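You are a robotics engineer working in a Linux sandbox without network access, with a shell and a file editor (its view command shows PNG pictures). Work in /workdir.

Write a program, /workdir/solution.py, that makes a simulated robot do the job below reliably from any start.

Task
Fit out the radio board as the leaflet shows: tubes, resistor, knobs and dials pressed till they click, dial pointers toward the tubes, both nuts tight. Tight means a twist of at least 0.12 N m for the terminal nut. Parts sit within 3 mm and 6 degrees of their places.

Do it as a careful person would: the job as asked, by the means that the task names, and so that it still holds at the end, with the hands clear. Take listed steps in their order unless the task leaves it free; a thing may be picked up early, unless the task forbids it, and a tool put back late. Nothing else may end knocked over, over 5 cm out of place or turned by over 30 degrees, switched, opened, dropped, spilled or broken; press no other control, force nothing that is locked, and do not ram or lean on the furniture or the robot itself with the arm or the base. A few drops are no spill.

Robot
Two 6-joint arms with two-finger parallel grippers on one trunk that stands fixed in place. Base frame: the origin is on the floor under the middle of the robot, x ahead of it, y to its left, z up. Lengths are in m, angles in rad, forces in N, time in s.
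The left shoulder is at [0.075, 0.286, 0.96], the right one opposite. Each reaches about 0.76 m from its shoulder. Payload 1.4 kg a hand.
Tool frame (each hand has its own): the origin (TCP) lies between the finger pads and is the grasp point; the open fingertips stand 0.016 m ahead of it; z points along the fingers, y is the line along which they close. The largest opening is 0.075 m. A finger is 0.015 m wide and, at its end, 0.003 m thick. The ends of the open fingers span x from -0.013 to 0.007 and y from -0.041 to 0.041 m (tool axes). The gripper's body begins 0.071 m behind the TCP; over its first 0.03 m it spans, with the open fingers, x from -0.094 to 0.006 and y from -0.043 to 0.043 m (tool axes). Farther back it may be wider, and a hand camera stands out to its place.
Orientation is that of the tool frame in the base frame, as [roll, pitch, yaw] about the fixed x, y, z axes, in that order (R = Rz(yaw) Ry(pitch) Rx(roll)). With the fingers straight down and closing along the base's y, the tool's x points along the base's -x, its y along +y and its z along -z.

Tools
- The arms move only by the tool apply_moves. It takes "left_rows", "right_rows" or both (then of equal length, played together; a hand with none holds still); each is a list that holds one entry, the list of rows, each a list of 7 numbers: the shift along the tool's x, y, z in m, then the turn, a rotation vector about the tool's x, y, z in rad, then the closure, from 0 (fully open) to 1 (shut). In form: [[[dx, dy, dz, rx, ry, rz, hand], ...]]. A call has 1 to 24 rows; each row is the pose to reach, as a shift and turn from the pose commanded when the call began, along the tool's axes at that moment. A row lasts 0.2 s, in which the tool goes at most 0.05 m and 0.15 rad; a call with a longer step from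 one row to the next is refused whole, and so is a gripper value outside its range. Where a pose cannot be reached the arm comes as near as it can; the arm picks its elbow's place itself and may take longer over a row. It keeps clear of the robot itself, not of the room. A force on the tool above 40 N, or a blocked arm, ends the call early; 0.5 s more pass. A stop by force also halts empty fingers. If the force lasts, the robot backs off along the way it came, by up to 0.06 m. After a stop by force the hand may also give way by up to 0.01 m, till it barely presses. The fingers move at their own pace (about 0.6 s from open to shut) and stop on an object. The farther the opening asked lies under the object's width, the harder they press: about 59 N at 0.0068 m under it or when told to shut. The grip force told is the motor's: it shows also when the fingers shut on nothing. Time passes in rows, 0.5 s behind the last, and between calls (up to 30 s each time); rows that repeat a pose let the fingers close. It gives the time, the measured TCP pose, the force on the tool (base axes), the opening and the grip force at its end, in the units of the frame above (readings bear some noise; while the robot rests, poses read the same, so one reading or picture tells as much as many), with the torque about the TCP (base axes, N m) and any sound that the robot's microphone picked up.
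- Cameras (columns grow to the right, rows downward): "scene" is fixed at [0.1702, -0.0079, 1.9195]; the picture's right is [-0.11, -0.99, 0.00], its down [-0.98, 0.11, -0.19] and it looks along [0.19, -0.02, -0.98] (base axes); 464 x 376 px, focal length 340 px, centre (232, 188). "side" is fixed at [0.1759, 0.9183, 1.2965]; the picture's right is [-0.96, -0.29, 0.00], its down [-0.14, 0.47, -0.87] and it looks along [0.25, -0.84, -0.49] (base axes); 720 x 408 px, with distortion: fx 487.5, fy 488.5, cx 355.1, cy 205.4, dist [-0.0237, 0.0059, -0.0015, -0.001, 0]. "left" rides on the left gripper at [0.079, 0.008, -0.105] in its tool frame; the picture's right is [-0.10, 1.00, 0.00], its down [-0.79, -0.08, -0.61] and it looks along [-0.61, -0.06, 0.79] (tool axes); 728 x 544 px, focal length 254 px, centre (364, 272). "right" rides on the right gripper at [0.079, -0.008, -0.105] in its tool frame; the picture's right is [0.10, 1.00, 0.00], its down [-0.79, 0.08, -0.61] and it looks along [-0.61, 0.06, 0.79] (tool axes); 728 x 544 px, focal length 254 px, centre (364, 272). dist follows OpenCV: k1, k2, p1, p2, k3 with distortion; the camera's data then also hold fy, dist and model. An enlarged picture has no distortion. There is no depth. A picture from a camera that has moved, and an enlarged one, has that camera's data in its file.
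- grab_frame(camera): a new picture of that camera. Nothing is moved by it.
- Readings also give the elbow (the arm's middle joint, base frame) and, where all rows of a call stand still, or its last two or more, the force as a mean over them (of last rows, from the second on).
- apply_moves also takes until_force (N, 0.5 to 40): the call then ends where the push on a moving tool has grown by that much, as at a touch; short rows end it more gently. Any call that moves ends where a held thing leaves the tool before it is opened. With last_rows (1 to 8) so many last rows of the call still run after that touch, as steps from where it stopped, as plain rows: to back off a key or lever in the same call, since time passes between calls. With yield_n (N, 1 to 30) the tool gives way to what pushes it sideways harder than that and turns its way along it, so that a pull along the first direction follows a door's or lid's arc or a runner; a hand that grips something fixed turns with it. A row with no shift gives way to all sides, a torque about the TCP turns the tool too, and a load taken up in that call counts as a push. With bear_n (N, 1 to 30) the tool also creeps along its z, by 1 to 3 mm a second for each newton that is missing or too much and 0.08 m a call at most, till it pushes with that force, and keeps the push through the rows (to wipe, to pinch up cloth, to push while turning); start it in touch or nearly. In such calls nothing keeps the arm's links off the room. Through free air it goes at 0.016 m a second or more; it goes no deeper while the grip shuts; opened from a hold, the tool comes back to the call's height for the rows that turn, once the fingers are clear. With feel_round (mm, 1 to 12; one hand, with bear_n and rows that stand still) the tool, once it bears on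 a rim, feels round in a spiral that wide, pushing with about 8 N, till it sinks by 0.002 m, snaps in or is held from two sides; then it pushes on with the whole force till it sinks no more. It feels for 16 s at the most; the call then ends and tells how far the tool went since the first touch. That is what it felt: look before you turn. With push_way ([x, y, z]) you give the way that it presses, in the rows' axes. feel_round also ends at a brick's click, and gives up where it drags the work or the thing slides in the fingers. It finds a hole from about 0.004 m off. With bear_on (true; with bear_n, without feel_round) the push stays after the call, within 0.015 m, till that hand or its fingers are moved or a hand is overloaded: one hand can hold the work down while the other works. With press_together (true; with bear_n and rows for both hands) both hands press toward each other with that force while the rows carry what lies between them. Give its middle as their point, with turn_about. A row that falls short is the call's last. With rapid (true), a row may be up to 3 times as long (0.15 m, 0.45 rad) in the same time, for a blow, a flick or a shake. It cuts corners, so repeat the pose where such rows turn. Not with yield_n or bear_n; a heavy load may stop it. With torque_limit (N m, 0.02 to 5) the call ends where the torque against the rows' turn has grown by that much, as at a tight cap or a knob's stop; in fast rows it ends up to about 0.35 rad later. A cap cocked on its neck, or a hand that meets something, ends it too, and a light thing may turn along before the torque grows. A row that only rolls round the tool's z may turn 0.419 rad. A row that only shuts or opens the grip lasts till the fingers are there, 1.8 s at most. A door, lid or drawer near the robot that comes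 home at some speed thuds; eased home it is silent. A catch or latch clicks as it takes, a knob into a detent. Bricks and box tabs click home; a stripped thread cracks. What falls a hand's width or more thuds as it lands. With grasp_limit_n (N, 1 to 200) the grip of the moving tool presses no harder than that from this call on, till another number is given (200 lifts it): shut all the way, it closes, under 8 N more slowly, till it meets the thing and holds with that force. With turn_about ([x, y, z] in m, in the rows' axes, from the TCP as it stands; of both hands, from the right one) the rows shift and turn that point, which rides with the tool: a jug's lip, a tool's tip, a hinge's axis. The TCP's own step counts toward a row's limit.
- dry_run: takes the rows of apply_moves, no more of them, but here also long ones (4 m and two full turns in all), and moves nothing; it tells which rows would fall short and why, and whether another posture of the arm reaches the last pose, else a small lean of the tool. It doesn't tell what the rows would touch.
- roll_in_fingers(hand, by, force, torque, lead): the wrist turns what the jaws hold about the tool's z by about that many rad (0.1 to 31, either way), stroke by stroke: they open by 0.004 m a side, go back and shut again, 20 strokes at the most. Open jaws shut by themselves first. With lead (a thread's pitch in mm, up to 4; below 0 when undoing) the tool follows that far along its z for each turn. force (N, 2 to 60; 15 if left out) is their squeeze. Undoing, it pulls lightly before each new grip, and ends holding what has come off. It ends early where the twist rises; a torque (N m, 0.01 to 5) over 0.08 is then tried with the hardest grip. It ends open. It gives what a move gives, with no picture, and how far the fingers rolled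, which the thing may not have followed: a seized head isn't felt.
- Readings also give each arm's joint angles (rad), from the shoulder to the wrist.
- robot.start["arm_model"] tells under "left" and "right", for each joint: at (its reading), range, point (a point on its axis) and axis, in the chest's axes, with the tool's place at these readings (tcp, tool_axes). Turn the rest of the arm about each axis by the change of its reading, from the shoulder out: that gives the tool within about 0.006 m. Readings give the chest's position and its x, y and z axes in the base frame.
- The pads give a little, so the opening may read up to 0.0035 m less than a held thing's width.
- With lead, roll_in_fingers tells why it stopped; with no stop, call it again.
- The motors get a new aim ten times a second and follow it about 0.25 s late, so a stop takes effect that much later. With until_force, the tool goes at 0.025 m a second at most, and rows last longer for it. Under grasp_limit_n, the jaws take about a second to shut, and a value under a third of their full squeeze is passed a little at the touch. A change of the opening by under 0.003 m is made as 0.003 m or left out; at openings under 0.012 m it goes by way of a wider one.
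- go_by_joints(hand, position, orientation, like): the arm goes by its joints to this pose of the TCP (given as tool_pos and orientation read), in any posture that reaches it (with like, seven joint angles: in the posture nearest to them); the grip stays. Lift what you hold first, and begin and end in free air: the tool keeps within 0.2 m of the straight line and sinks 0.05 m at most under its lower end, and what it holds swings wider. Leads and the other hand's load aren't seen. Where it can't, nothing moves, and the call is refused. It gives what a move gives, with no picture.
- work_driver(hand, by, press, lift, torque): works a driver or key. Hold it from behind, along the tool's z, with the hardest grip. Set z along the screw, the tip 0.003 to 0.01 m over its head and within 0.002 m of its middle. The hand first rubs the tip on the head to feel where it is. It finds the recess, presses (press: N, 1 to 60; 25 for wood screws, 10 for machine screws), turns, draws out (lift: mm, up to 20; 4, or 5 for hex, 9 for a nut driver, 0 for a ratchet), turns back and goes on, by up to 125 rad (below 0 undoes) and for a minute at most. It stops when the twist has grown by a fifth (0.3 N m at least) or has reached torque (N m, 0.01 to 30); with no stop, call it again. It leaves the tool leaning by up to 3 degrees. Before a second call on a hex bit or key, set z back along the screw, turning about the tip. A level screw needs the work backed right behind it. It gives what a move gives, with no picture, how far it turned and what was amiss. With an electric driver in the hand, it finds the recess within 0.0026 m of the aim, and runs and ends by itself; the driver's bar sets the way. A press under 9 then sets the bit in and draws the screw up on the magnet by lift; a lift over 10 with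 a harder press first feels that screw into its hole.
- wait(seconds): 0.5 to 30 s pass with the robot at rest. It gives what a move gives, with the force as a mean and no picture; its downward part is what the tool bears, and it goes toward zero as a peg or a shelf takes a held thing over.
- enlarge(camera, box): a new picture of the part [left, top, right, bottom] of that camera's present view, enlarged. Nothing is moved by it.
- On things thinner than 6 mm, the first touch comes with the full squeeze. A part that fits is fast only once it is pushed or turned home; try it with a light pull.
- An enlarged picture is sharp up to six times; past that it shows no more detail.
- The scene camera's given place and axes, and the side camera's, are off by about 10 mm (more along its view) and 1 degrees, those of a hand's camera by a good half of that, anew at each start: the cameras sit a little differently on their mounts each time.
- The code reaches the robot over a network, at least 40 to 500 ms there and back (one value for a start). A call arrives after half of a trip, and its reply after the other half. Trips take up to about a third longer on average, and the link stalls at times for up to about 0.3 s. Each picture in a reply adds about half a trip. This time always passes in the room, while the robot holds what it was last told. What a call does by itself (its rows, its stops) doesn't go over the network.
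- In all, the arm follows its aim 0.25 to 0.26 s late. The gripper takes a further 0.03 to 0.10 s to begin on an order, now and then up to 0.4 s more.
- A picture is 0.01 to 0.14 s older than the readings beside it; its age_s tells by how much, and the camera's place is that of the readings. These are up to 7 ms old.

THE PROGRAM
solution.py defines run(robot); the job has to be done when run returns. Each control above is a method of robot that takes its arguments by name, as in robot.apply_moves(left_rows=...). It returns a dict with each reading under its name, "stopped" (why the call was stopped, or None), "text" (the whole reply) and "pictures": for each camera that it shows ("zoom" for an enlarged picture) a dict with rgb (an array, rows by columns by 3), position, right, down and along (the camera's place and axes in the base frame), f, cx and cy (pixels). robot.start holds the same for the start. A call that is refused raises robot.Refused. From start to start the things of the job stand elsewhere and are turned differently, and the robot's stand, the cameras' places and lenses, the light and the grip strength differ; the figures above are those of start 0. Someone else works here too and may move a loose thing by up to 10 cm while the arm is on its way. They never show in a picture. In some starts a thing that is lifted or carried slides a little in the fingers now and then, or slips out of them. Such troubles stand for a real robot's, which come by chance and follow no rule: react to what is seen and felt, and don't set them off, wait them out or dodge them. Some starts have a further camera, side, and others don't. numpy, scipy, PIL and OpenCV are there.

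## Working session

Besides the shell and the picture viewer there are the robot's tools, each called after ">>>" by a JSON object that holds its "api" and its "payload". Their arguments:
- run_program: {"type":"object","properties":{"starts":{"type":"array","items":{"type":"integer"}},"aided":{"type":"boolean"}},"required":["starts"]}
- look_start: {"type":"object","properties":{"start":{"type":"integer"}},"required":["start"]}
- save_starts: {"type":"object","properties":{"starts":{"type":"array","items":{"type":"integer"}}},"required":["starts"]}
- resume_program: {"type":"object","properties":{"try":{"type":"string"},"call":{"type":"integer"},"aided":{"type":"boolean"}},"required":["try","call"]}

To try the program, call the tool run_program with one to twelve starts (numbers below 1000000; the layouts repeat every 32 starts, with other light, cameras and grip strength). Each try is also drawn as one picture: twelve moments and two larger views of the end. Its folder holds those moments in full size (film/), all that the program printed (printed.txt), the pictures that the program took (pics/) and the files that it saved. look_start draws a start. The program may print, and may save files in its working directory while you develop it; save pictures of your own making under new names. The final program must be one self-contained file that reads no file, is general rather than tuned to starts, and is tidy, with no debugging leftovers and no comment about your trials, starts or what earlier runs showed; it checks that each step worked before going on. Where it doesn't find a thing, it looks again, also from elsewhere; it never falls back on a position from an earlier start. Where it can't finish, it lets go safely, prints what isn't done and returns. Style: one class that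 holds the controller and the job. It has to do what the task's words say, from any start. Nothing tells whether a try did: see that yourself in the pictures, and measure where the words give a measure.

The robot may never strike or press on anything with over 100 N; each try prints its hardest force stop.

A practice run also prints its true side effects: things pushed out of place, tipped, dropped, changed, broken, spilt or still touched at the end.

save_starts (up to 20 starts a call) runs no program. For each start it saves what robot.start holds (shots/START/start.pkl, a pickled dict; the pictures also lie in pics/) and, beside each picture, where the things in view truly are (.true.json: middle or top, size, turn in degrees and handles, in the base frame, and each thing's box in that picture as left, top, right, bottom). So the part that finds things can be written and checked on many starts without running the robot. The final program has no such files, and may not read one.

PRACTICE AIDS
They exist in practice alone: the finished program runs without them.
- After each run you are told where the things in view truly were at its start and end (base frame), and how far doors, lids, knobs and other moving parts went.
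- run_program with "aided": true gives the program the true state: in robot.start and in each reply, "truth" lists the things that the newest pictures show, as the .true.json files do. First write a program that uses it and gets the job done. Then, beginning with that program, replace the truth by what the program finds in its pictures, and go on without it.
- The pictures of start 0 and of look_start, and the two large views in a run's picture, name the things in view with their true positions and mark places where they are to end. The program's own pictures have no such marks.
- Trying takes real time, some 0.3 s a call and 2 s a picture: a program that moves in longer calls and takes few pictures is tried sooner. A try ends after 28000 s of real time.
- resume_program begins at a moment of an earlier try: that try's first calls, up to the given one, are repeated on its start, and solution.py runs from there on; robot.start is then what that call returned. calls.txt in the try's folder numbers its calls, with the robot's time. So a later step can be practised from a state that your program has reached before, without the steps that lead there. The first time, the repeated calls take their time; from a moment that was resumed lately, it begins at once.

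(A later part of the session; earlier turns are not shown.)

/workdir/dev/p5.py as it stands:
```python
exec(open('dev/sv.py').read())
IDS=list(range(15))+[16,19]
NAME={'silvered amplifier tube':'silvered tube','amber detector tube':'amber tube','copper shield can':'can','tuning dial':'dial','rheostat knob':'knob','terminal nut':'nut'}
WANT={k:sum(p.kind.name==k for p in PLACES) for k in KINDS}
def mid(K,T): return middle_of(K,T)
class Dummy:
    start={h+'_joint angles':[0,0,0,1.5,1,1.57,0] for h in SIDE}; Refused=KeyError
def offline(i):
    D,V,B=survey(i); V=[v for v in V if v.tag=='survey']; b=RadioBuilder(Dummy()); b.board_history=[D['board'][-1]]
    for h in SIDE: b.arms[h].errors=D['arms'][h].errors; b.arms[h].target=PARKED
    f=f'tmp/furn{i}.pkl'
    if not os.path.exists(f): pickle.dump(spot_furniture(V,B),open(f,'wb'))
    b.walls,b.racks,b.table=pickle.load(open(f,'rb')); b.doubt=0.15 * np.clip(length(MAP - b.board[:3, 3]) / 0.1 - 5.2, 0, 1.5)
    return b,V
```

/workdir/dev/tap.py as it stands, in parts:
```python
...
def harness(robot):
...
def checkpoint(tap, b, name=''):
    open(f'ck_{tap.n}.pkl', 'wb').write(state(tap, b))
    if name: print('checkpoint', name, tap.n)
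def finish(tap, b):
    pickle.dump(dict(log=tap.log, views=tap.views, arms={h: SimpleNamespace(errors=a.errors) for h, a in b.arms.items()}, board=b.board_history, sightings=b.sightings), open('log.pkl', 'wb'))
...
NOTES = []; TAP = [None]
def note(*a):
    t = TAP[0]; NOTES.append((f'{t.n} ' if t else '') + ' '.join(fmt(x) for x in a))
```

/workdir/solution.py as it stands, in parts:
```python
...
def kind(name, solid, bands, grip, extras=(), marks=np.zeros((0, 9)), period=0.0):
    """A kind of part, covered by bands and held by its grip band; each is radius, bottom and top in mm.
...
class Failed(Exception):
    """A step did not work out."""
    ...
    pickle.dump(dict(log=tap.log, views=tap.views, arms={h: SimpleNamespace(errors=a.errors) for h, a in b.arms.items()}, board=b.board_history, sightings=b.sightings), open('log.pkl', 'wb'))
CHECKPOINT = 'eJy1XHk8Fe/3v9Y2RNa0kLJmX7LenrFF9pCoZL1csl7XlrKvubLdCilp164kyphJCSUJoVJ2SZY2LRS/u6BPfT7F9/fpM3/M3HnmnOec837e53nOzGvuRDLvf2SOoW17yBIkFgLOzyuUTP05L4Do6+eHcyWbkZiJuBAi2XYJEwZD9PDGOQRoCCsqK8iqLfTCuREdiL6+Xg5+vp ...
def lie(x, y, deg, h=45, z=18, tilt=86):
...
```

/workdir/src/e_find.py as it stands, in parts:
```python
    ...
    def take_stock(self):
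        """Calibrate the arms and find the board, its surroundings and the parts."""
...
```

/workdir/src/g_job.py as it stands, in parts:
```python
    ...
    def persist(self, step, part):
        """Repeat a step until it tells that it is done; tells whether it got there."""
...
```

```bash
cd /workdir; cat src/d_plan.py src/e_find.py
```

```text
    # Keeping clear

    def things(self, without=None):
        """Obstacles on and around the table."""
        blocks = [PLATFORM] + self.walls + self.racks + self.planned + [place_block(self.board, item) for item in BOARD_BLOCKS]
        return blocks + [item for part in self.parts if part is not without and part.pose is not None
                         for item in blocks_of(part.kind, part.pose)]

    def obstacles(self, hand, without=None):
        """Everything that this arm must not touch; the other one is parked whenever it moves."""
        centres, _ = self.balls(OTHER[hand], PARKED, OPENING)
        return self.things(without) + [block(shift(*centre), 0, 0, -0.05, 0.05, 0.075)
                                       for centre in centres[[0, 52, 58, 59, 63]]]

    def balls(self, hand, angles, width, load=None):
        """Centres and radii of balls that cover the arm from the forearm on, and what it carries."""
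        errors = self.arms[hand].errors
        frames = chain(angles + errors[:6] + errors[6:12] * weight_torques(angles))
        foot = foot_pose(hand, errors)
        groups = [(frames[-1], hand_balls(width))] + [(frames[k], balls) for k, balls in LINK_BALLS.items()]
        groups += [] if load is None else [(frames[-1], load)]
        return (np.concatenate([carry(foot @ frame, balls[:, :3]) for frame, balls in groups], -2),
                np.concatenate([balls[:, 3] for _, balls in groups]))

    def clearances(self, hand, angles, obstacles):
        """Room around each ball of the arm and of the part that it holds."""
        arm = self.arms[hand]
        width, load = arm.width, None
        if arm.held:
            width, balls = jaws(arm.held.kind, 0), arm.held.kind.balls
            load = np.c_[carry(invert(arm.grasp), balls[:, :3]), balls[:, 3]]
        centres, radii = self.balls(hand, angles, width, load)
        return distance_to(obstacles, centres) - radii

    def park(self, hand):
        if abs(self.arms[hand].target - PARKED).max() > 0.05:
            self.travel(hand, PARKED)

    def travel(self, hand, goal):
        """Move to these motor angles by the shortest way found that keeps clear of everything."""
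        if np.isnan(goal).any():
            raise Failed("the goal is out of reach")
        self.park(OTHER[hand])
        start, obstacles = self.arms[hand].target, self.obstacles(hand)
        ends = self.clearances(hand, np.array([start, goal]), obstacles)
        share = np.linspace(0, 1, 17)[1:, None]

        def is_clear(ways):
            corners = np.concatenate([np.broadcast_to(start, ways[:, :1].shape), ways], 1)
            angles = (corners[:, :-1, None] + share * np.diff(corners, axis=1)[:, :, None]).reshape(len(ways), -1, 6)
            away = abs(angles[:, :, None] - np.array([start, goal])).max(-1)[..., None]
            needed = np.minimum((ends - 2 * MM + 0.03 * away).min(2), 22 * MM)
            return (self.clearances(hand, angles, obstacles) > needed).all((1, 2))

        if is_clear(goal[None, None])[0]:
            return self.play(hand, [goal])
        for spread in (0.02, 0.05, 0.1, 0.2, 0.05, 0.1):
            vias = []
            for end in (start, goal):
                shake = to_pose(self.random.normal(size=(300, 6)) * spread * (1, 1, 1, 3, 3, 3))
                up, back = self.random.uniform(0, 0.08 + spread, 300), self.random.uniform(0, 2 * spread, 300)
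                via = self.solve(hand, shift(z=up) @ self.tool(hand, end) @ shift(z=-back) @ shake)
                vias.append(via[~np.isnan(via).any(1)])
            count = min(len(via) for via in vias)
            ways = np.stack([vias[0][:count], vias[1][:count], np.tile(goal, (count, 1))], 1)
            ways = ways[np.argsort(length(ways[:, 0] - start) + length(np.diff(ways, axis=1)).sum(1))]
            for first in range(0, count, 25):
                clear = ways[first:first + 25][is_clear(ways[first:first + 25])]
                if len(clear):
                    return self.play(hand, clear[0])
        raise Failed("there is no free way")

    def vantage(self, hand, point, cost, distance):
        """Motor angles from which the camera sees the point well; cost rates the way from point to camera."""
        draw, count = self.random.uniform, 6000
        tools = pointing(outward(hand, *point[:2]) + draw(-1.6, 1.6, count), draw(-0.3, 1.1, count),
                         1.5 * draw(-1, 1, count) ** 3)
        ray = unit(np.c_[draw(-0.5, 0.5, count), draw(-0.75, -0.15, count), np.ones(count)])
        seen = carry(MOUNT[hand], ray * draw(*distance, count)[:, None])
        tools[:, :3, 3] = point - (tools[:, :3, :3] @ seen[..., None])[..., 0]
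        angles, eyes = self.solve(hand, tools), (tools @ MOUNT[hand])[:, :3, 3]
        costs = cost(eyes - point) + 0.1 * length(angles - self.arms[hand].target)
        order = np.argsort(costs)[:np.isfinite(costs).sum()]
        obstacles = self.obstacles(hand)
        for first in range(0, len(order), 200):
            batch = order[first:first + 200]
            sight = point + unit(eyes[batch] - point)[:, None] * np.linspace(0.055, distance[0], 8)[:, None]
            free = ((self.clearances(hand, angles[batch], obstacles).min(1) > 25 * MM)
                    & (distance_to(obstacles, sight).min(1) > 8 * MM))
            if free.any():
                return costs[batch[free][0]], angles[batch[free][0]], hand
        return np.inf, None, hand

    # Choosing grasps

    def rate_poses(self, hand, tools, obstacles, width, care=1.0):
        """Cost of having the tool at these poses: small where there is room and the joints are free."""
        angles, costs = self.solve(hand, tools), np.full(len(tools), np.inf)
        reached = ~np.isnan(angles).any(1)
        if reached.any():
            centres, radii = self.balls(hand, angles[reached], width)
            needed = 0.4 * MM + 0.05 * length(centres - tools[reached, None, :3, 3])
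            spare = (distance_to(obstacles, centres) - radii - needed) / (2 * MM + needed)
            slack = np.minimum(angles - LOWEST, HIGHEST - angles)[reached]
            crowding = np.sqrt(np.exp(-2 * np.maximum(spare, -1)).sum(1))
            costs[reached] = np.where(spare.min(1) > care - 1, crowding + np.exp(-slack / 0.12).sum(1), np.inf)
        return costs

    def rate_grasps(self, hand, part, poses, grasps, headroom):
        """Cost of taking the part from these poses or leaving it there, with so much room above them."""
        tools = poses @ grasps
        costs = np.where(tools[:, 2, 2] < -0.25, 0.0, np.inf)
        others, care = self.obstacles(hand, without=part), 0.5 if self.arms[hand].held else 1.0
        stages = ((tools, GAP, 1.0), (tools @ shift(z=-BACK_OFF), GAP, 0.2), (tools @ shift(z=-BACK_OFF / 2), GAP, 0.2),
                  (shift(z=headroom) @ tools, 0, 0.2))
        for stage, gap, weight in stages:
            alive = np.isfinite(costs)
            costs[alive] += weight * self.rate_poses(hand, stage[alive], others, jaws(part.kind, gap), care)
        return costs

    def holds(self, hand, part, pose, headroom):
        """Grasps that this hand can take on the part at the pose, with their costs."""
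        values, found = self.random.random((30000, 5)), []
        for _ in range(3):
            grasps, contact = to_grasps(part.kind, values)
            wanted = min(13 * MM, 0.9 * np.ptp(part.kind.grip[1:]))
            costs = np.where(contact > 0.3 * wanted, 2.5 * np.maximum(1 - contact / wanted, 0), np.inf)
            alive = np.flatnonzero(np.isfinite(costs) & ((pose @ grasps)[:, 2, 2] < -0.25))
            alive = alive[~np.isnan(self.solve(hand, pose @ grasps[alive])).any(1)][:2500]
            balls = hand_balls(jaws(part.kind, GAP))
            own = distance_to(blocks_of(part.kind, shift(z=2)), carry(shift(z=2) @ grasps[alive], balls[:, :3]))
            alive = alive[(own - balls[:, 3]).min(1) > 1.5 * MM]
            costs = costs[alive] + self.rate_grasps(hand, part, pose, grasps[alive], headroom)
            good = np.isfinite(costs)
            found.append((grasps[alive][good], costs[good]))
            if good.sum() > 500 or not good.any():
                break
            values = self.random.choice(values[alive][good], 6000) + self.random.normal(size=(6000, 5)) * (
                0.15, 0.02, 0.015, 0.15, 0.15)
            values = np.where(np.arange(5) == 1, values % 1, np.clip(values, 0, 1))
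        return tuple(np.concatenate(column) for column in zip(*found))

    def best_at(self, hand, part, holds, poses, headroom, count):
        """For each pose, the best of these holds there: its cost in all, the grasp and the part's turn."""
        grasps, costs = holds
        if not len(costs):
            return np.full(len(poses), np.inf), poses, poses
        odds = np.exp(-(costs - costs.min()) / 1.5)
        chosen = self.random.choice(len(costs), len(poses) * count, p=odds / odds.sum())
        spins, period = self.random.uniform(0, 2 * np.pi, len(chosen)), part.kind.period
        spun = np.repeat(poses, count, 0) @ turn(Z, period * np.round(spins / period) if period else spins)
        totals = costs[chosen] + self.rate_grasps(hand, part, spun, grasps[chosen], headroom)
        best = totals.reshape(-1, count).argmin(1) + count * np.arange(len(poses))
        return totals[best], grasps[chosen][best], spun[best]

    def stopovers(self, part):
        """Poses in which the part can rest on the bare table, and the cost of going on from each to its seat."""
        draw, kind_of_part = self.random.uniform, part.kind
        inner = cv2.erode(np.uint8(self.table), np.ones((41, 41))) > 0
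        spots = self.random.choice(MAP[inner & (abs(MAP_Y) < 0.48) & (MAP_X < 0.62)], 1500)
        rests = self.random.choice([rest for rest in kind_of_part.rests if rest is not IN_RACK], len(spots))
        poses = shift(*spots.T) @ turn(Z, draw(0, 7, len(spots))) @ rests @ turn(Z, draw(0, 7, len(spots)))
        room = gap_to(self.things(part), carry(poses, kind_of_part.balls[:, :3])) - kind_of_part.balls[:, 3]
        poses = poses[room.min(1) > 15 * MM][:200]
        seat, headroom = self.board @ part.place.seat, part.place.headroom
        costs = [self.best_at(hand, part, self.holds(hand, part, seat, headroom), poses, LIFT, 80)[0] for hand in SIDE]
        # Where a second stopover would be needed, the nearer to the robot's middle the better.
        return poses, np.minimum(np.min(costs, 0), 20 + 10 * length(poses[:, :2, 3] - (0.35, 0)))

    def plan_pick(self, part, stopovers=None):
        """A hand and grasp that take the part to its seat, or else to one of the stopovers given with them."""
        holds = {hand: self.holds(hand, part, part.pose, LIFT) for hand in SIDE}

        def best(poses, onward, headroom, count):
            options = []
            for hand in SIDE:
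                costs, grasps, _ = self.best_at(hand, part, holds[hand], poses, headroom, count)
                options.append(((costs + onward).min(), hand, grasps[np.argmin(costs + onward)]))
            return min(options, key=first_of)

        direct = (np.inf,) if stopovers else best((self.board @ part.place.seat)[None], 0, part.place.headroom, 5000)
        note('plan', {hand: (len(holds[hand][1]), holds[hand][1].min(initial=99)) for hand in SIDE}, 'direct', direct[:2])
        if direct[0] < 6:
            return *direct[1:], None
        stopovers = stopovers or self.stopovers(part)
        detour = best(*stopovers, LIFT, 60)
        note('detour', detour[:2], stopovers[1].min())
        if np.isinf(min(direct[0], detour[0])):
            raise Failed("no grasp reaches it")
        return (*direct[1:], None) if direct[0] < detour[0] + 2 else (*detour[1:], stopovers)

    def destination(self, hand, poses, onward, headroom):
        """The best of these poses for the part as it is held now, or None if there is no room for the hand."""
        arm = self.arms[hand]
        count = 8 if arm.held.kind.period else max(60, 1000 // len(poses))
        costs, _, spun = self.best_at(hand, arm.held, (arm.grasp[None], np.zeros(1)), poses, headroom, count)
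        note('destination', (costs + onward).min())
        return spun[np.argmin(costs + onward)] if np.isfinite(costs).any() else None

    # Finding things

    def survey(self):
        """Views of the whole table from both hands."""
        views = []
        for hand, side in SIDE.items():
            for x, y, heading, lean in OUTLOOKS:
                angles = self.solve(hand, shift(x, y * side, 0.98) @ pointing(heading * side, lean))
                if not np.isnan(angles).any() and self.clearances(hand, angles, self.obstacles(hand)).min() > 15 * MM:
                    self.travel(hand, angles)
                    views.append(self.hide_hand(self.look(hand, box=WIDE)))
        return views

    def view_of(self, points, elevation, distance, earlier):
        """Go and look at these points from about this elevation, and from another side than in the earlier views."""
        middle = points.mean(0)

        def cost(rays):
            alike = sum(np.maximum(unit(rays) @ unit(view.pose[:3, 3] - middle) - 0.75, 0) for view in earlier)
            return 2 * abs(np.arcsin(unit(rays)[:, 2]) - elevation) + 4 * length(rays) + 6 * alike

        _, angles, hand = min((self.vantage(hand, middle, cost, distance) for hand in SIDE), key=first_of)
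        if angles is None:
            raise Failed("there is no place to look from")
        self.travel(hand, angles)
        return self.hide_hand(self.look(hand, points))

    def search(self, views, parts, least):
        """Find in these views where the given parts lie, if they show with at least this merit."""
        fixed = self.walls + [place_block(self.board, BOARD_BLOCKS[0])]
        for view in views:
            view.wood, view.usual = wood_map(view, self.table, fixed + self.racks)
        maps = {height * MM: tint_maps(views, height * MM) for height in (7, 17, 35, 60)}
        for kind_of_part in KINDS.values():
            lost = [part for part in parts if part.kind is kind_of_part]
            if lost:
                taken = fixed + [item for part in self.parts if part.pose is not None
                                 for item in blocks_of(part.kind, part.pose)]
                poses = search_parts(views, maps, kind_of_part, self.table, taken, self.doubt, len(lost), least)
                # Those nearest to the row of sockets go first, before tall tubes stand beside them.
                poses.sort(key=lambda pose: length(((invert(self.board) @ pose)[:2, 3] - (0, 0.1)) * (0.4, 1)))
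                for part, pose in zip(lost, poses):
                    part.pose, part.last_seen = pose, middle_of(part.kind, pose)
                note('found', kind_of_part.name, [middle_of(kind_of_part, pose) * 1e3 for pose in poses])

    def take_stock(self):
        """Calibrate the arms and find the board, its surroundings and the parts."""
        for hand, arm in self.arms.items():
            arm.width = 0.0
            self.play(hand, [PARKED])
        for hand in SIDE:
            self.calibrate_arm(hand)
        views = self.survey()
        self.walls, self.racks, self.table = spot_furniture(views, self.board)
        self.doubt = 0.15 * np.clip(length(MAP - self.board[:3, 3]) / 0.1 - 5.2, 0, 1.5)
        self.search(views, self.parts, 0.4)

    def examine(self, part):
        """Look closely at a loose part, from several sides if need be; tells whether it is really there."""
        kind_of_part, views = part.kind, []
        for remaining in (2, 1, 0):
            elevation = 24 if kind_of_part.extras else 55
            views.append(self.view_of(corners_of(kind_of_part, part.pose, 20 * MM), elevation * DEG, (0.16, 0.4), views))
            middle = shift(*middle_of(kind_of_part, part.pose))
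            ends = (0,) if is_upright(part.pose) else (0, np.pi)
            fits = [max((check_part(views, kind_of_part, shift(*shake) @ middle @ turn(Z, end) @ invert(middle) @ part.pose)
                         for shake in np.array([(0, 0), (1, 0), (-1, 0), (0, 1), (0, -1)]) * 9 * MM), key=first_of)
                    for end in ends]
            share, pose = max(fits, key=first_of)
            lead = np.inf
            if kind_of_part.period and share > 0.5:
                lead, pose = max((find_spin(views[-1], kind_of_part, self.refit(views[-1], kind_of_part, pose).pose)
                                  for good, pose in fits if good > 0.8 * share), key=first_of)
            note('examine', views[-1].hand, [fit[0] for fit in fits], lead, (middle_of(kind_of_part, pose) - middle[:3, 3]) * 1e3)
            if share > 0.45:
                part.pose, part.last_seen = pose, middle_of(kind_of_part, pose)
                if (share > 0.6 or len(views) > 1) and (lead > 2 or not remaining):
                    return True
            elif len(views) > 1 or share < 0.3:
                break
        self.doubt += 0.12 * (length((MAP - part.last_seen)[..., :2]) < 0.03)
        return False

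    def locate(self, part):
        """Make sure where a loose part lies: if it is not where it was, look round there and then everywhere."""
        for wider in (False, False, True, True):
            if part.pose is not None and self.examine(part):
                return
            part.pose, views = None, []
            if wider or part.last_seen is None:
                self.search(self.survey(), [part], 0.3)
            else:
                for _ in range(3):
                    views.append(self.view_of(square_round(np.r_[part.last_seen[:2], TABLE], 0.13), 70 * DEG, (0.28, 0.45), views))
                self.search(views, [part], 0.6)
        raise Failed("it is not to be found")

    def refit(self, view, kind_of_part, pose):
        """Fit a resting part closely, near a known pose."""
        return fit_part(view, kind_of_part, pose, resting(kind_of_part, pose, 4, 1, 0.4, 6), (7, 4, 2, 1), 0.3 * MM)

    def fit_board(self, view):
        """The board's pose as it shows in a view, whatever may hide some of it."""
        arm = self.arms[view.hand]
        self.hide_hand(view)
        for part in self.parts:
            pose = self.tool(view.hand, view.angles) @ invert(arm.grasp) if part is arm.held else part.pose
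            for item in [] if pose is None else blocks_of(part.kind, pose):
                hide(view, block_points(item))
        for spread, reaches in ((3, (6, 3, 1.5, 0.8, 0.5)), (8, (14, 9, 6, 3, 1.5, 0.8, 0.5))):
            fit = fit_edges([view], board_edges, self.board, certainty(spread, spread, 2, 0.4, 0.4, spread / 6), reaches)
            note('  board', S(invert(self.board) @ fit.pose), fit.share, fit.count)
            if fit.share > 0.35:
                return fit.pose
        raise Failed("the board does not show where it was")

    def see_held(self, hand, around=None):
        """Measure how the part sits in the fingers, in a view that also shows the surroundings of a point."""
        arm = self.arms[hand]
        kind_of_part = arm.held.kind
        points = corners_of(kind_of_part, self.tool(hand) @ invert(arm.grasp), 8 * MM)
        view = self.look(hand, points if around is None else np.vstack([points, square_round(around, 0.06)]))
        tool = self.tool(hand, view.angles)
        fits = [fit_part(view, kind_of_part, tool @ invert(arm.grasp),
                         reframe(certainty(slide, 1.5, slide, 0.7, swivel, 0.7), invert(arm.grasp)), reaches)
                for slide, swivel, reaches in ((2, 1.5, (4, 2, 1, 0.6)), (6, 8, (12, 7, 4, 2, 1, 0.6)))]
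        fit = fits[int(fits[1].share > fits[0].share + 0.04)]
        lead, spun = find_spin(view, kind_of_part, fit.pose) if kind_of_part.period else (0, None)
        grasp = invert(spun if lead > 2 else fit.pose) @ tool
        note('  held', S(arm.grasp @ invert(grasp)), [fit.share for fit in fits], lead)
        if fit.share < 0.25:
            raise Failed("it does not show in the fingers")
        arm.grasp = grasp
        return view

    def measure(self, hand, seat):
        """Where the held part is, in the board's frame."""
        view = self.see_held(hand, (self.board @ seat)[:3, 3])
        return invert(self.fit_board(view)) @ self.tool(hand, view.angles) @ invert(self.arms[hand].grasp)

    def see_seated(self, hand, part):
        """How far a part on the board is off its known pose, and that pose as this hand sees it."""
        view = self.hide_hand(self.look(hand, np.vstack([square_round(part.pose[:3, 3], 0.06),
                                                         corners_of(part.kind, part.pose, 5 * MM)])))
        clear = view.clear.copy()
        expected = self.fit_board(view) @ invert(self.board) @ part.pose
        view.clear = clear
        # The mount holds it from the sides, which settles what one view leaves open.
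        fit = fit_part(view, part.kind, expected, resting(part.kind, expected, 1, 3, 1.5, 3), (6, 3, 1.5, 1), 0.2 * MM)
        note('seated', S(invert(expected) @ fit.pose), fit.share)
        if fit.share < 0.25:
            raise Failed("it does not show in its place")
        return invert(expected) @ fit.pose, expected
```

```bash
cd /workdir; cat src/f_handle.py src/g_job.py; cat dev/tap.py; cat dev/s1.py
```

```text
    # Handling

    def aimed(self, hand):
        return self.tool(hand, self.arms[hand].target)

    def grip(self, hand, width):
        arm = self.arms[hand]
        arm.width = width
        self.play(hand, [arm.target], arm.push)
        return self.reply[hand + "_width"]

    def glide(self, hand, pose, spacing=8 * MM, push=0.0):
        """Move the tool straight to a pose."""
        self.play(hand, self.line(hand, self.aimed(hand), pose, spacing), push)

    def bear(self, hand, force, steps=3):
        """Push the held part straight down with a force, by aiming as far off as the soft joints give."""
        arm = self.arms[hand]
        middle = middle_of(arm.held.kind, invert(foot_pose(hand, arm.errors)) @ self.aimed(hand) @ invert(arm.grasp))
        self.play(hand, [arm.target] * steps, joint_torques(chain(arm.target), middle, (0, 0, -force)))

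    def pick(self, hand, part, grasp):
        """Close in on the part by sight, grip it, lift it and see how it sits in the fingers."""
        arm = self.arms[hand]
        self.grip(hand, jaws(part.kind, GAP))
        self.travel(hand, self.solve(hand, part.pose @ grasp @ shift(z=-BACK_OFF)))
        for back in (BACK_OFF / 3, 0, 0, 0):
            view = self.hide_hand(self.look(hand, corners_of(part.kind, part.pose, 8 * MM)))
            fit = self.refit(view, part.kind, part.pose)
            note('  see', S(invert(part.pose) @ fit.pose), fit.share)
            if fit.share < 0.33 or length(fit.pose[:3, 3] - part.pose[:3, 3]) > 12 * MM:
                raise Failed("it is no longer where it was")
            part.pose = fit.pose
            tool, goal = self.tool(hand, view.angles), part.pose @ grasp @ shift(z=-back)
            miss = (invert(tool) @ goal)[:3, 3]
            if length(miss * (1, 0.6, 1)) < 1.5 * MM:
                break
            self.glide(hand, shift(*(goal - tool)[:3, 3] * 0.7) @ self.aimed(hand) if length(miss) < 6 * MM else goal)
        width = self.grip(hand, 0)
        note('gripped', width * 1e3, miss * 1e3)
        if not -5 * MM < width - jaws(part.kind, 0) < 2 * MM:
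            self.grip(hand, jaws(part.kind, GAP))
            raise Failed("the fingers did not close on it properly")
        arm.held, arm.grasp, part.pose = part, centred(invert(part.pose) @ self.tool(hand)), None
        self.glide(hand, shift(z=LIFT) @ self.aimed(hand))
        self.see_held(hand)

    def let_go(self, hand, pose):
        """Leave the held part at this pose."""
        arm = self.arms[hand]
        part, arm.held = arm.held, None
        part.pose, part.last_seen = pose, middle_of(part.kind, pose)
        self.grip(hand, jaws(part.kind, GAP))
        self.glide(hand, self.aimed(hand) @ shift(z=-BACK_OFF))

    def set_down(self, hand, stopovers=None):
        """Put the held part on the bare table, where it can be taken up well again."""
        arm = self.arms[hand]
        pose = self.destination(hand, *(stopovers or self.stopovers(arm.held)), LIFT)
        if pose is None:
            raise Failed("there is no room to put it down")
        self.travel(hand, self.solve(hand, shift(z=LIFT) @ pose @ arm.grasp))
        self.see_held(hand)
        self.glide(hand, shift(z=5 * MM) @ pose @ arm.grasp)
        self.glide(hand, shift(z=-1.5 * MM) @ pose @ arm.grasp, 2 * MM)
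        self.let_go(hand, pose)

    def align(self, hand, seat, play):
        """Bring the held part by sight to a pose on the board."""
        arm, goal = self.arms[hand], self.aimed(hand)
        for gain in (1, 0.7, 0.5, 0.5, 0.5, 0.5):
            self.ease_in(hand, goal, shift(z=-HOVER) @ goal)
            seen = self.measure(hand, seat)
            miss = to_step(invert(seen) @ settle_spin(arm.held.kind, seat, seen))
            note(' align', (seen - seat)[:3, 3] * 1e3, miss[3:] / DEG)
            if length(miss[:3]) > 25 * MM or length(miss[3:]) > 25 * DEG:
                raise Failed("it has shifted in the fingers")
            if length((seen - seat)[:3, 3] * (1, 1, 0.2)) < play and length(miss[3:] * (1, 1, 0.7)) < 1.5 * DEG:
                break
            goal = goal @ invert(arm.grasp) @ to_pose(gain * miss) @ arm.grasp
        return seen

    def enter(self, hand, spot, seat):
        """Lower the held part into its mount; where it lands beside it, lift it and correct the aim."""
        self.travel(hand, self.solve(hand, self.board @ shift(z=spot.headroom) @ seat @ self.arms[hand].grasp))
        if spot.headroom > spot.entry + 20 * MM:
            self.align(hand, shift(z=spot.headroom) @ seat, 2.5 * MM)
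        self.glide(hand, shift(z=spot.entry + HOVER - spot.headroom) @ self.aimed(hand))
        offset = np.zeros(2)
        for attempt in range(7):
            seen = self.align(hand, shift(*offset, spot.entry + HOVER) @ seat, 1 * MM)
            top = self.aimed(hand)
            self.glide(hand, shift(z=spot.lowered - (seen - seat)[2, 3]) @ top, 2 * MM)
            if spot.guided:
                self.bear(hand, 4, 4)
            miss = (self.measure(hand, seat) - seat)[:3, 3]
            note(' probe', miss * 1e3, self.reply[hand + '_wrist_force'], self.sounds[-2:])
            if spot.guided and miss[2] < 0.55 * spot.entry and length(miss[:2]) < 4 * MM:
                return self.glide(hand, shift(z=-spot.lowered) @ self.aimed(hand), push=self.arms[hand].push)
            if not spot.guided and miss[2] < spot.lowered + 4 * MM and length(miss[:2]) < 1.5 * MM:
                return None
            self.glide(hand, top)
            offset = np.clip(offset - 0.6 * miss[:2] + self.random.normal(size=2) * 0.15 * MM * attempt, -3 * MM, 3 * MM)
        raise Failed("it does not go into its place")

    def press(self, hand, seat):
        """Push the held part harder and harder until it clicks; tells whether it is home."""
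        for force in (10, 15, 20, 25, 30):
            if "snap" in str(self.sounds):
                break
            self.bear(hand, force)
        clicked = "snap" in str(self.sounds)
        height = 0 if clicked else (self.measure(hand, seat) - seat)[2, 3]
        note(' press', force, clicked, height * 1e3, self.reply[hand + '_wrist_force'])
        return height < 0.7 * MM

    def insert(self, hand, part, pose):
        """Put the held part in its place, let go of it and see that it stays there."""
        seat = invert(self.board) @ pose
        self.sounds = []
        self.enter(hand, part.place, seat)
        home = not part.place.snaps or self.press(hand, seat)
        self.bear(hand, 0, 2)
        if not home:
            raise Failed("it does not click")
        self.let_go(hand, pose)
        error, _ = self.see_seated(hand, part)
        part.pose = pose @ error
        if length(error[:3, 3]) > 3 * MM or length(to_step(error)[3:]) > 5 * DEG:
            raise Failed("it does not sit right")
        part.seated = True

    # Tightening

    def plan_strokes(self, part):
        """The hand, and its grasps in clockwise order, that give the longest free stroke round a nut."""
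        seat, best = self.board @ part.place.seat, (0, None, None)
        for hand in SIDE:
            obstacles = self.obstacles(hand, without=part)
            for lean in np.arange(-0.6, 1.1, 0.1):
                grasps = (shift(z=part.kind.grip[1:].mean()) @ pointing(-np.arange(NOTCHES) * 2 * np.pi / NOTCHES, lean)
                          @ shift(2.5 * MM, 0, -8.5 * MM))
                free = sum(self.rate_poses(hand, shift(z=depth) @ seat @ grasps, obstacles, jaws(part.kind, 4 * MM))
                           for depth in (0, -THREAD, LIFT)) < 15
                runs = np.array([np.roll(free, -k) for k in range(NOTCHES // 2)]).cumprod(0).sum(0)
                merit = (runs.max() - 3) * (1 - 0.3 * abs(lean))
                if merit > best[0]:
                    best = merit, hand, np.roll(grasps, -runs.argmax(), 0)[:runs.max()]
        if best[1] is None:
            raise Failed("there is no room to turn it")
        note('strokes', best[1], len(best[2]), describe(seat @ best[2][len(best[2]) // 2]))
        return best[1:]

    def sweep(self, hand, poses):
        """Pass through these tool poses; gives the twist about the vertical that is felt at the end."""
        angles = self.solve(hand, poses)
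        if np.isnan(angles).any(1).all():
            raise Failed("the way leads out of reach")
        self.play(hand, angles[~np.isnan(angles).any(1)])
        return self.reply[hand + "_ft_torque"][2]

    def tighten(self, part):
        """Run a nut down in a light grip, which slips once it is seated, and then pull it tight in a hard one."""
        hand, grasps = self.plan_strokes(part)
        loose, middle = jaws(part.kind, 4 * MM), len(grasps) // 2
        seat = self.board @ part.place.seat
        part.pose = shift(z=part.pose[2, 3] - seat[2, 3]) @ seat
        self.grip(hand, loose)
        self.travel(hand, self.solve(hand, shift(z=LIFT) @ part.pose @ grasps[middle]))
        self.glide(hand, shift(z=12 * MM) @ part.pose @ grasps[middle])
        self.glide(hand, self.see_seated(hand, part)[1] @ grasps[middle])
        self.sweep(hand, self.aimed(hand) @ invert(grasps[middle]) @ grasps[:middle][::-1])
        advance, idle, passes = PITCH * (len(grasps) - 1) / NOTCHES, [], 0
        for stroke in range(int(1.8 * THREAD / advance)):
            if stroke % round(PITCH / advance) == 0:
                error, pose = self.see_seated(hand, part)
                part.pose, pose = part.pose @ shift(z=error[2, 3]), pose @ shift(z=error[2, 3])
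            nearly_down = len(idle) > 1 and seat[2, 3] - part.pose[2, 3] > THREAD - 1.2 * MM
            way = pose @ shift(z=-np.linspace(0, advance, len(grasps))) @ grasps
            self.grip(hand, jaws(part.kind, -1.8 * MM))
            idle.append(self.sweep(hand, way[:-2] if nearly_down else way))
            if nearly_down:
                passes = passes + 1 if self.pull_tight(hand, pose, way[-3], np.median(idle)) else 0
            note(' stroke', stroke, (seat - part.pose)[2, 3] * 1e3, idle[-1], passes, self.reply[hand + '_width'])
            self.grip(hand, loose)
            if passes == 2:
                return self.glide(hand, shift(z=LIFT) @ self.aimed(hand))
            if not passes:
                part.pose, pose = part.pose @ shift(z=-advance), pose @ shift(z=-advance)
            self.sweep(hand, way[-3 if nearly_down else -1::-1])
        raise Failed("it does not get tight")

    def pull_tight(self, hand, pose, tool, idle):
        """Turn a nut on by small steps in the hardest grip; tells whether the twist rose as at a tight one."""
        self.grip(hand, 0)
        for angle in np.arange(3, 16, 3) * DEG:
            twist = self.sweep(hand, pose @ turn(Z, [-angle, -angle]) @ invert(pose) @ tool) - idle
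            note('  twist', twist, self.sounds[-1])
            if twist > TWIST:
                return True
            if angle > 5 * DEG and twist < 0.3 * TWIST:
                break
        return False

    # The job

    def free_hands(self):
        """After a mishap: draw the hands out of whatever they were at, and put down what they still hold."""
        for hand, arm in self.arms.items():
            if arm.held and self.reply[hand + "_width"] < arm.held.kind.grip[0]:
                arm.held.last_seen = middle_of(arm.held.kind, self.tool(hand) @ invert(arm.grasp))
                arm.held = None
            if self.clearances(hand, arm.target, self.obstacles(hand)).min() < 8 * MM:
                if not arm.held and self.reply[hand + "_gripper_force"] > 3:
                    self.grip(hand, min(self.reply[hand + "_width"] + 2 * GAP, OPENING))
                ways = [shift(z=LIFT) @ self.aimed(hand), self.aimed(hand) @ shift(z=-LIFT)][::1 if arm.held else -1]
                for pose in [way for way in ways if not np.isnan(self.solve(hand, way)).any()][:1]:
                    self.glide(hand, pose)
            if arm.held:
                self.set_down(hand)

    def persist(self, step, part):
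        """Repeat a step until it tells that it is done; tells whether it got there."""
        troubled = False
        for _ in range(8):
            try:
                if troubled:
                    self.free_hands()
                    troubled = False
                if step(part):
                    return True
            except (Failed, self.robot.Refused) as trouble:
                print(f"{part.kind.name}: {trouble}")
                troubled = True
        return False

    def keep_reachable(self, part):
        """Move a part to the open table if those fitted before it would shut it in."""
        before = self.parts[:[other is part for other in self.parts].index(True)]
        if part.pose is None or not before or length((invert(self.board) @ part.pose)[:2, 3] / (0.36, 0.27)) > 1:
            return True
        self.planned = [item for other in before for item in blocks_of(other.kind, self.board @ other.place.seat)]
        shut_in = all(self.holds(hand, part, part.pose, LIFT)[1].min(initial=np.inf) > 4.5 for hand in SIDE)
        stopovers = self.stopovers(part) if shut_in else None
        self.planned = []
        if shut_in:
            note('shut in', part.kind.name)
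            self.locate(part)
            hand, grasp, _ = self.plan_pick(part, stopovers)
            self.pick(hand, part, grasp)
            self.set_down(hand, stopovers)
        return True

    def fit(self, part):
        """Take a part to its place, or to a stopover if no single grasp does; tells whether it is fitted."""
        if not part.seated:
            self.locate(part)
            hand, grasp, stopovers = self.plan_pick(part)
            note('grasp', hand, describe(part.pose @ grasp))
            self.pick(hand, part, grasp)
            seat = (self.board @ part.place.seat)[None]
            pose = None if stopovers else self.destination(hand, seat, 0, part.place.headroom)
            if pose is None:
                self.set_down(hand, stopovers)
                return False
            note('insert', describe(pose @ grasp))
            self.insert(hand, part, pose)
        if part.kind.name == "nut":
            self.tighten(part)
        return True

    def build(self):
        try:
            self.take_stock()
            for part in self.parts:
                self.persist(self.keep_reachable, part)
            for part in self.parts:
                note('==', part.kind.name)
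                part.done = self.persist(self.fit, part)
                if not part.done:
                    break
        except (Failed, self.robot.Refused) as trouble:
            print(f"Cannot go on: {trouble}")
        self.finish()
        missing = [part.kind.name for part in self.parts if not part.done]
        print("Not done: " + ", ".join(missing) if missing else "The radio is fitted out.")

    def finish(self):
        """Let go of everything and draw both arms back."""
        for _ in range(3):
            try:
                self.free_hands()
                for hand in SIDE:
                    self.park(hand)
                return
            except (Failed, self.robot.Refused) as trouble:
                print(f"Drawing back: {trouble}")


def run(robot):
    RadioBuilder(robot).build()


import pickle, time, os, sys, base64, zlib, traceback
np.set_printoptions(precision=2, suppress=True, linewidth=200)
def S(T): return to_step(T) / np.repeat([MM, DEG], 3)
class Tap:
    def __init__(s, robot):
        s._r = robot; s.start = robot.start; s.Refused = robot.Refused; s.n = 0; s.log = []; s.truth = robot.start.get('truth'); s.views = []; s.tag = ''
    def __getattr__(s, name):
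        def call(**kw):
            s.n += 1
            r = getattr(s._r, name)(**kw)
            s.log.append(dict(n=s.n, name=name, kw=kw, tag=s.tag, reply={k: v for k, v in r.items() if k != 'pictures'},
                              pics={k: {a: b for a, b in p.items() if a != 'rgb'} for k, p in (r.get('pictures') or {}).items()}))
            if r.get('truth'): s.truth = r['truth']
            return r
        return call
def harness(robot):
    tap = Tap(robot); b = RadioBuilder.__new__(RadioBuilder)
    if CHECKPOINT:
        st = pickle.loads(zlib.decompress(base64.b64decode(CHECKPOINT)))
        tap.n = st.pop('n'); tap.start = dict(tap.start, pictures=st.pop('lens'))
        for p in tap.start['pictures'].values(): p['rgb'] = np.zeros(p.pop('shape'), np.uint8)
        b.__init__(tap); b.__dict__.update(st)
        for p, pl in zip(b.parts, PLACES): p.kind, p.place = pl.kind, pl
        for a in b.arms.values(): a.__dict__.setdefault('push', 0.)
    else: b.__init__(tap)
    look = b.look
    def logged(hand, *a, **kw):
        v = look(hand, *a, **kw)
        tap.views.append(dict(n=tap.n, tag=tap.tag, hand=hand, angles=v.angles, pose=v.pose, errors=b.arms[hand].errors, width=b.reply[hand + '_width'], target=b.arms[hand].target, grasp=b.arms[hand].grasp)); return v
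    b.look = logged
    return tap, b
def state(tap, b):
    st = {k: v for k, v in b.__dict__.items() if k != 'robot' and not callable(v)}
    st['reply'] = {k: v for k, v in st['reply'].items() if k not in ('pictures', 'truth', 'arm_model')}
    st['n'] = tap.n; st['lens'] = {k: dict({a: c for a, c in p.items() if a != 'rgb'}, shape=p['rgb'].shape) for k, p in tap.start['pictures'].items()}
    for p in b.parts: p.kind = p.place = None
    data = pickle.dumps(st)
    for p, pl in zip(b.parts, PLACES): p.kind, p.place = pl.kind, pl
    return data
def checkpoint(tap, b, name=''):
    open(f'ck_{tap.n}.pkl', 'wb').write(state(tap, b))
    if name: print('checkpoint', name, tap.n)
def finish(tap, b):
    pickle.dump(dict(log=tap.log, views=tap.views, arms={h: SimpleNamespace(errors=a.errors) for h, a in b.arms.items()}, board=b.board_history, sightings=b.sightings), open('log.pkl', 'wb'))
def describe(T):
    z = T[:3, 2]; return 'lean %.0f to %.0f cam %.0f tilt %.0f' % (np.arccos(-z[2]) / DEG, np.arctan2(z[1], z[0]) / DEG, np.arcsin(-T[2, 0]) / DEG, np.arcsin(T[2, 1]) / DEG)
def fmt(x):
    if isinstance(x, (float, np.floating)): return '%.2f' % x
    if isinstance(x, np.ndarray): return '[' + ' '.join('%.1f' % v for v in x.ravel()) + ']'
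    if isinstance(x, dict): return ' '.join(k[0] + ':' + fmt(v) for k, v in x.items())
    if isinstance(x, (list, tuple)): return '(' + ' '.join(fmt(v) for v in x) + ')'
    return str(x)
NOTES = []; TAP = [None]
def note(*a):
    t = TAP[0]; NOTES.append((f'{t.n} ' if t else '') + ' '.join(fmt(x) for x in a))
exec(open('dev/p5.py').read())
class Sim(RadioBuilder):
    def angles(s,h): return s.arms[h].target if hasattr(s,'arms') and h in s.arms else PARKED
    def play(s,h,path,push=0.,**k):
        a=s.arms[h]; path=np.array(path); assert not np.isnan(path).any(); a.target=path[-1]
        s.reply=dict(s.reply); s.reply[h+'_width']=a.width; s.reply[h+'_gripper_force']=0; s.reply[h+'_wrist_force']=0
    def ease_in(s,h,pose,on): s.arms[h].target=s.line(h,pose,pose)[-1]; s.line(h,pose,on)
    def grip(s,h,w):
        s.arms[h].width=w; r=w or jaws(s.cur.kind,0); s.reply[h+'_width']=r; return r
    def look(s,h,points=None,box=None): return SimpleNamespace(hand=h,angles=s.arms[h].target,pose=s.camera(h))
    def hide_hand(s,v): return v
    def locate(s,p):
        s.cur=p; v=s.view_of(corners_of(p.kind,p.pose,.02),(24 if p.kind.extras else 55)*DEG,(.16,.4),[]); r=v.pose[:3,3]-mid(p.kind,p.pose); note('view',v.hand,length(r),np.arcsin(unit(r)[2])/DEG)
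    def refit(s,v,k,pose): return SimpleNamespace(pose=pose,share=1)
    def see_held(s,h,around=None): s.reply[h+'_width']=jaws(s.arms[h].held.kind,0)
    def measure(s,h,seat):
        T=invert(s.board)@s.tool(h)@invert(s.arms[h].grasp); return shift(z=-min((T-seat)[2,3],.02))@T if s.leaning else T
    leaning=False
    def bear(s,h,f,steps=3): s.leaning=f>0
    def press(s,h,seat): return True
    def see_seated(s,h,p): return shift(),p.pose
    def tighten(s,part):
        h,G=s.plan_strokes(part); part.pose=s.board@part.place.seat; s.grip(h,jaws(part.kind,.004)); s.travel(h,s.solve(h,shift(z=LIFT)@part.pose@G[len(G)//2])); part.pose=shift(z=-THREAD)@part.pose; s.arms[h].target=s.solve(h,shift(z=LIFT)@part.pose@G[-3]); print('   strokes',h,len(G),describe(part.pose@G[len(G)//2]))
    def set_down(s,h,st=None): p=s.arms[h].held; a=mid(p.kind,s.tool(h)@invert(s.arms[h].grasp)); super().set_down(h,st); print('   down',p.kind.name,h,a[:2],'->',mid(p.kind,p.pose)[:2],is_upright(p.pose))
def sim(i):
    D=load(f'01[23]_start{i}'); b=Sim(Dummy()); b.board_history=[D['board'][-1]]; b.reply={h+k:0 for h in SIDE for k in ('_width','_gripper_force')}
    for h in SIDE: b.arms[h].errors=D['arms'][h].errors; b.arms[h].target=PARKED
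    b.walls,b.racks,b.table=pickle.load(open(f'tmp/furn{i}.pkl','rb'))
    for p,T in zip(b.parts,pickle.load(open(f'tmp/res{i}.pkl','rb'))):
        m=mid(p.kind,T); flip=shift(*m)@turn(Z,np.pi)@shift(*-m)@T
        if i==3 and is_upright(T) and 'tube' in p.kind.name: T=shift(.457,.335,TABLE+.005) if m[0]>.3 else shift(.197,.309,TABLE)@p.kind.rests[0]
        if i==4 and p.kind.name=='red coil': T=flip
        if i==8 and m[0]>.68 and 'silv' in p.kind.name: T=shift(.019,.011)@flip
        p.pose=T; p.last_seen=m
    return b
if __name__=='__main__':
  for i in map(int,sys.argv[1:]):
    t0=time.time(); b=sim(i); NOTES.clear(); print('START',i,b.board_history[-1])
    for p in b.parts: b.persist(b.keep_reachable,p)
    for k,p in enumerate(b.parts):
        note('==',k,p.kind.name); n=[0]
        def step(p):
            n[0]+=1
            return True if n[0]>4 else b.fit(p)
        b.persist(step,p)
        if not p.seated:
            print('   FAILED',k,p.kind.name,p.last_seen[:2],p.pose[:3,2] if p.pose is not None else None); p.pose=b.board@p.place.seat
            for a in b.arms.values(): a.held=None; a.target=PARKED
    open(f'tmp/notes{i}.txt','w').write('\n'.join(NOTES)); print('   time',round(time.time()-t0),flush=True)
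```

```bash
cd /workdir; cat > mk.sh <<'E'
#!/bin/bash
# mk.sh NAME [checkpoint.pkl]
cd /workdir; cat src/[a-y]_*.py dev/tap.py > solution.py
python - "$2" >> solution.py <<'P'
import sys,base64,zlib
print('CHECKPOINT =',repr(base64.b64encode(zlib.compress(open(sys.argv[1],'rb').read())).decode() if sys.argv[1] else ''))
P
cat "dev/$1.py" >> solution.py; python -m py_compile solution.py
E
cat > dev/full.py <<'E'
import builtins
def print(*a): note('!!', *a)
def run(robot):
    tap, b = harness(robot); TAP[0] = tap; bugs = [0]; t0 = time.process_time()
    def guard(f):
        def g(part):
            try: return f(part)
            except (Failed, robot.Refused): raise
            except Exception as e:
                note('BUG', traceback.format_exc()); bugs[0] += 1; raise Failed('bug ' + repr(e))
        return g
    def flush(): open('notes.txt', 'w').write('\n'.join(NOTES) + '\n')
    try:
        if not CHECKPOINT:
            b.take_stock(); checkpoint(tap, b)
            for part in b.parts: b.persist(guard(b.keep_reachable), part)
        for k, part in enumerate(b.parts):
            if part.done: continue
            if all(a.held is None for a in b.arms.values()): checkpoint(tap, b)
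            note('==', k, part.kind.name, 't', b.reply['time_s'], 'cpu', time.process_time() - t0); tries = [0]
            def step(p):
                tries[0] += 1
                return tries[0] > 5 or guard(b.fit)(p)
            part.done = b.persist(step, part) and tries[0] <= 5
            if not part.done: b.finish()
            flush()
            if bugs[0] > 6 or sum(not p.done for p in b.parts[:k + 1]) > 3: break
        b.finish()
    except Exception: note('BUG', traceback.format_exc())
    flush(); finish(tap, b)
    builtins.print('not done', [k for k, p in enumerate(b.parts) if not p.done], 'troubles', sum('!!' in n for n in NOTES), 'bugs', sum('BUG' in n for n in NOTES))
E
./mk.sh full; ls runs | tail -5; timeout 300 python dev/s1.py 0 6
```

```text
020_start0
021_start0
022_start0
023_start0
024_start0
START 0 [ 0.43 -0.05 -1.57]
   down resistor right [ 0.46 -0.31] -> [ 0.37 -0.3 ] False
   down silvered tube left [0.29 0.22] -> [0.37 0.2 ] False
   down silvered tube left [0.26 0.03] -> [0.3 0.2] False
   strokes left 20 lean 34 to -60 cam 34 tilt 0
   strokes left 24 lean 11 to -15 cam 11 tilt 0
   down dial right [ 0.41 -0.51] -> [ 0.39 -0.34] True
   time 26
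START 6 [ 0.4  -0.01 -1.59]
   strokes left 19 lean 34 to -54 cam 34 tilt 0
   strokes left 24 lean 11 to -1 cam 11 tilt 0
   down dial right [ 0.4  -0.47] -> [ 0.42 -0.36] True
   down dial right [ 0.64 -0.46] -> [ 0.57 -0.4 ] True
   time 25
```

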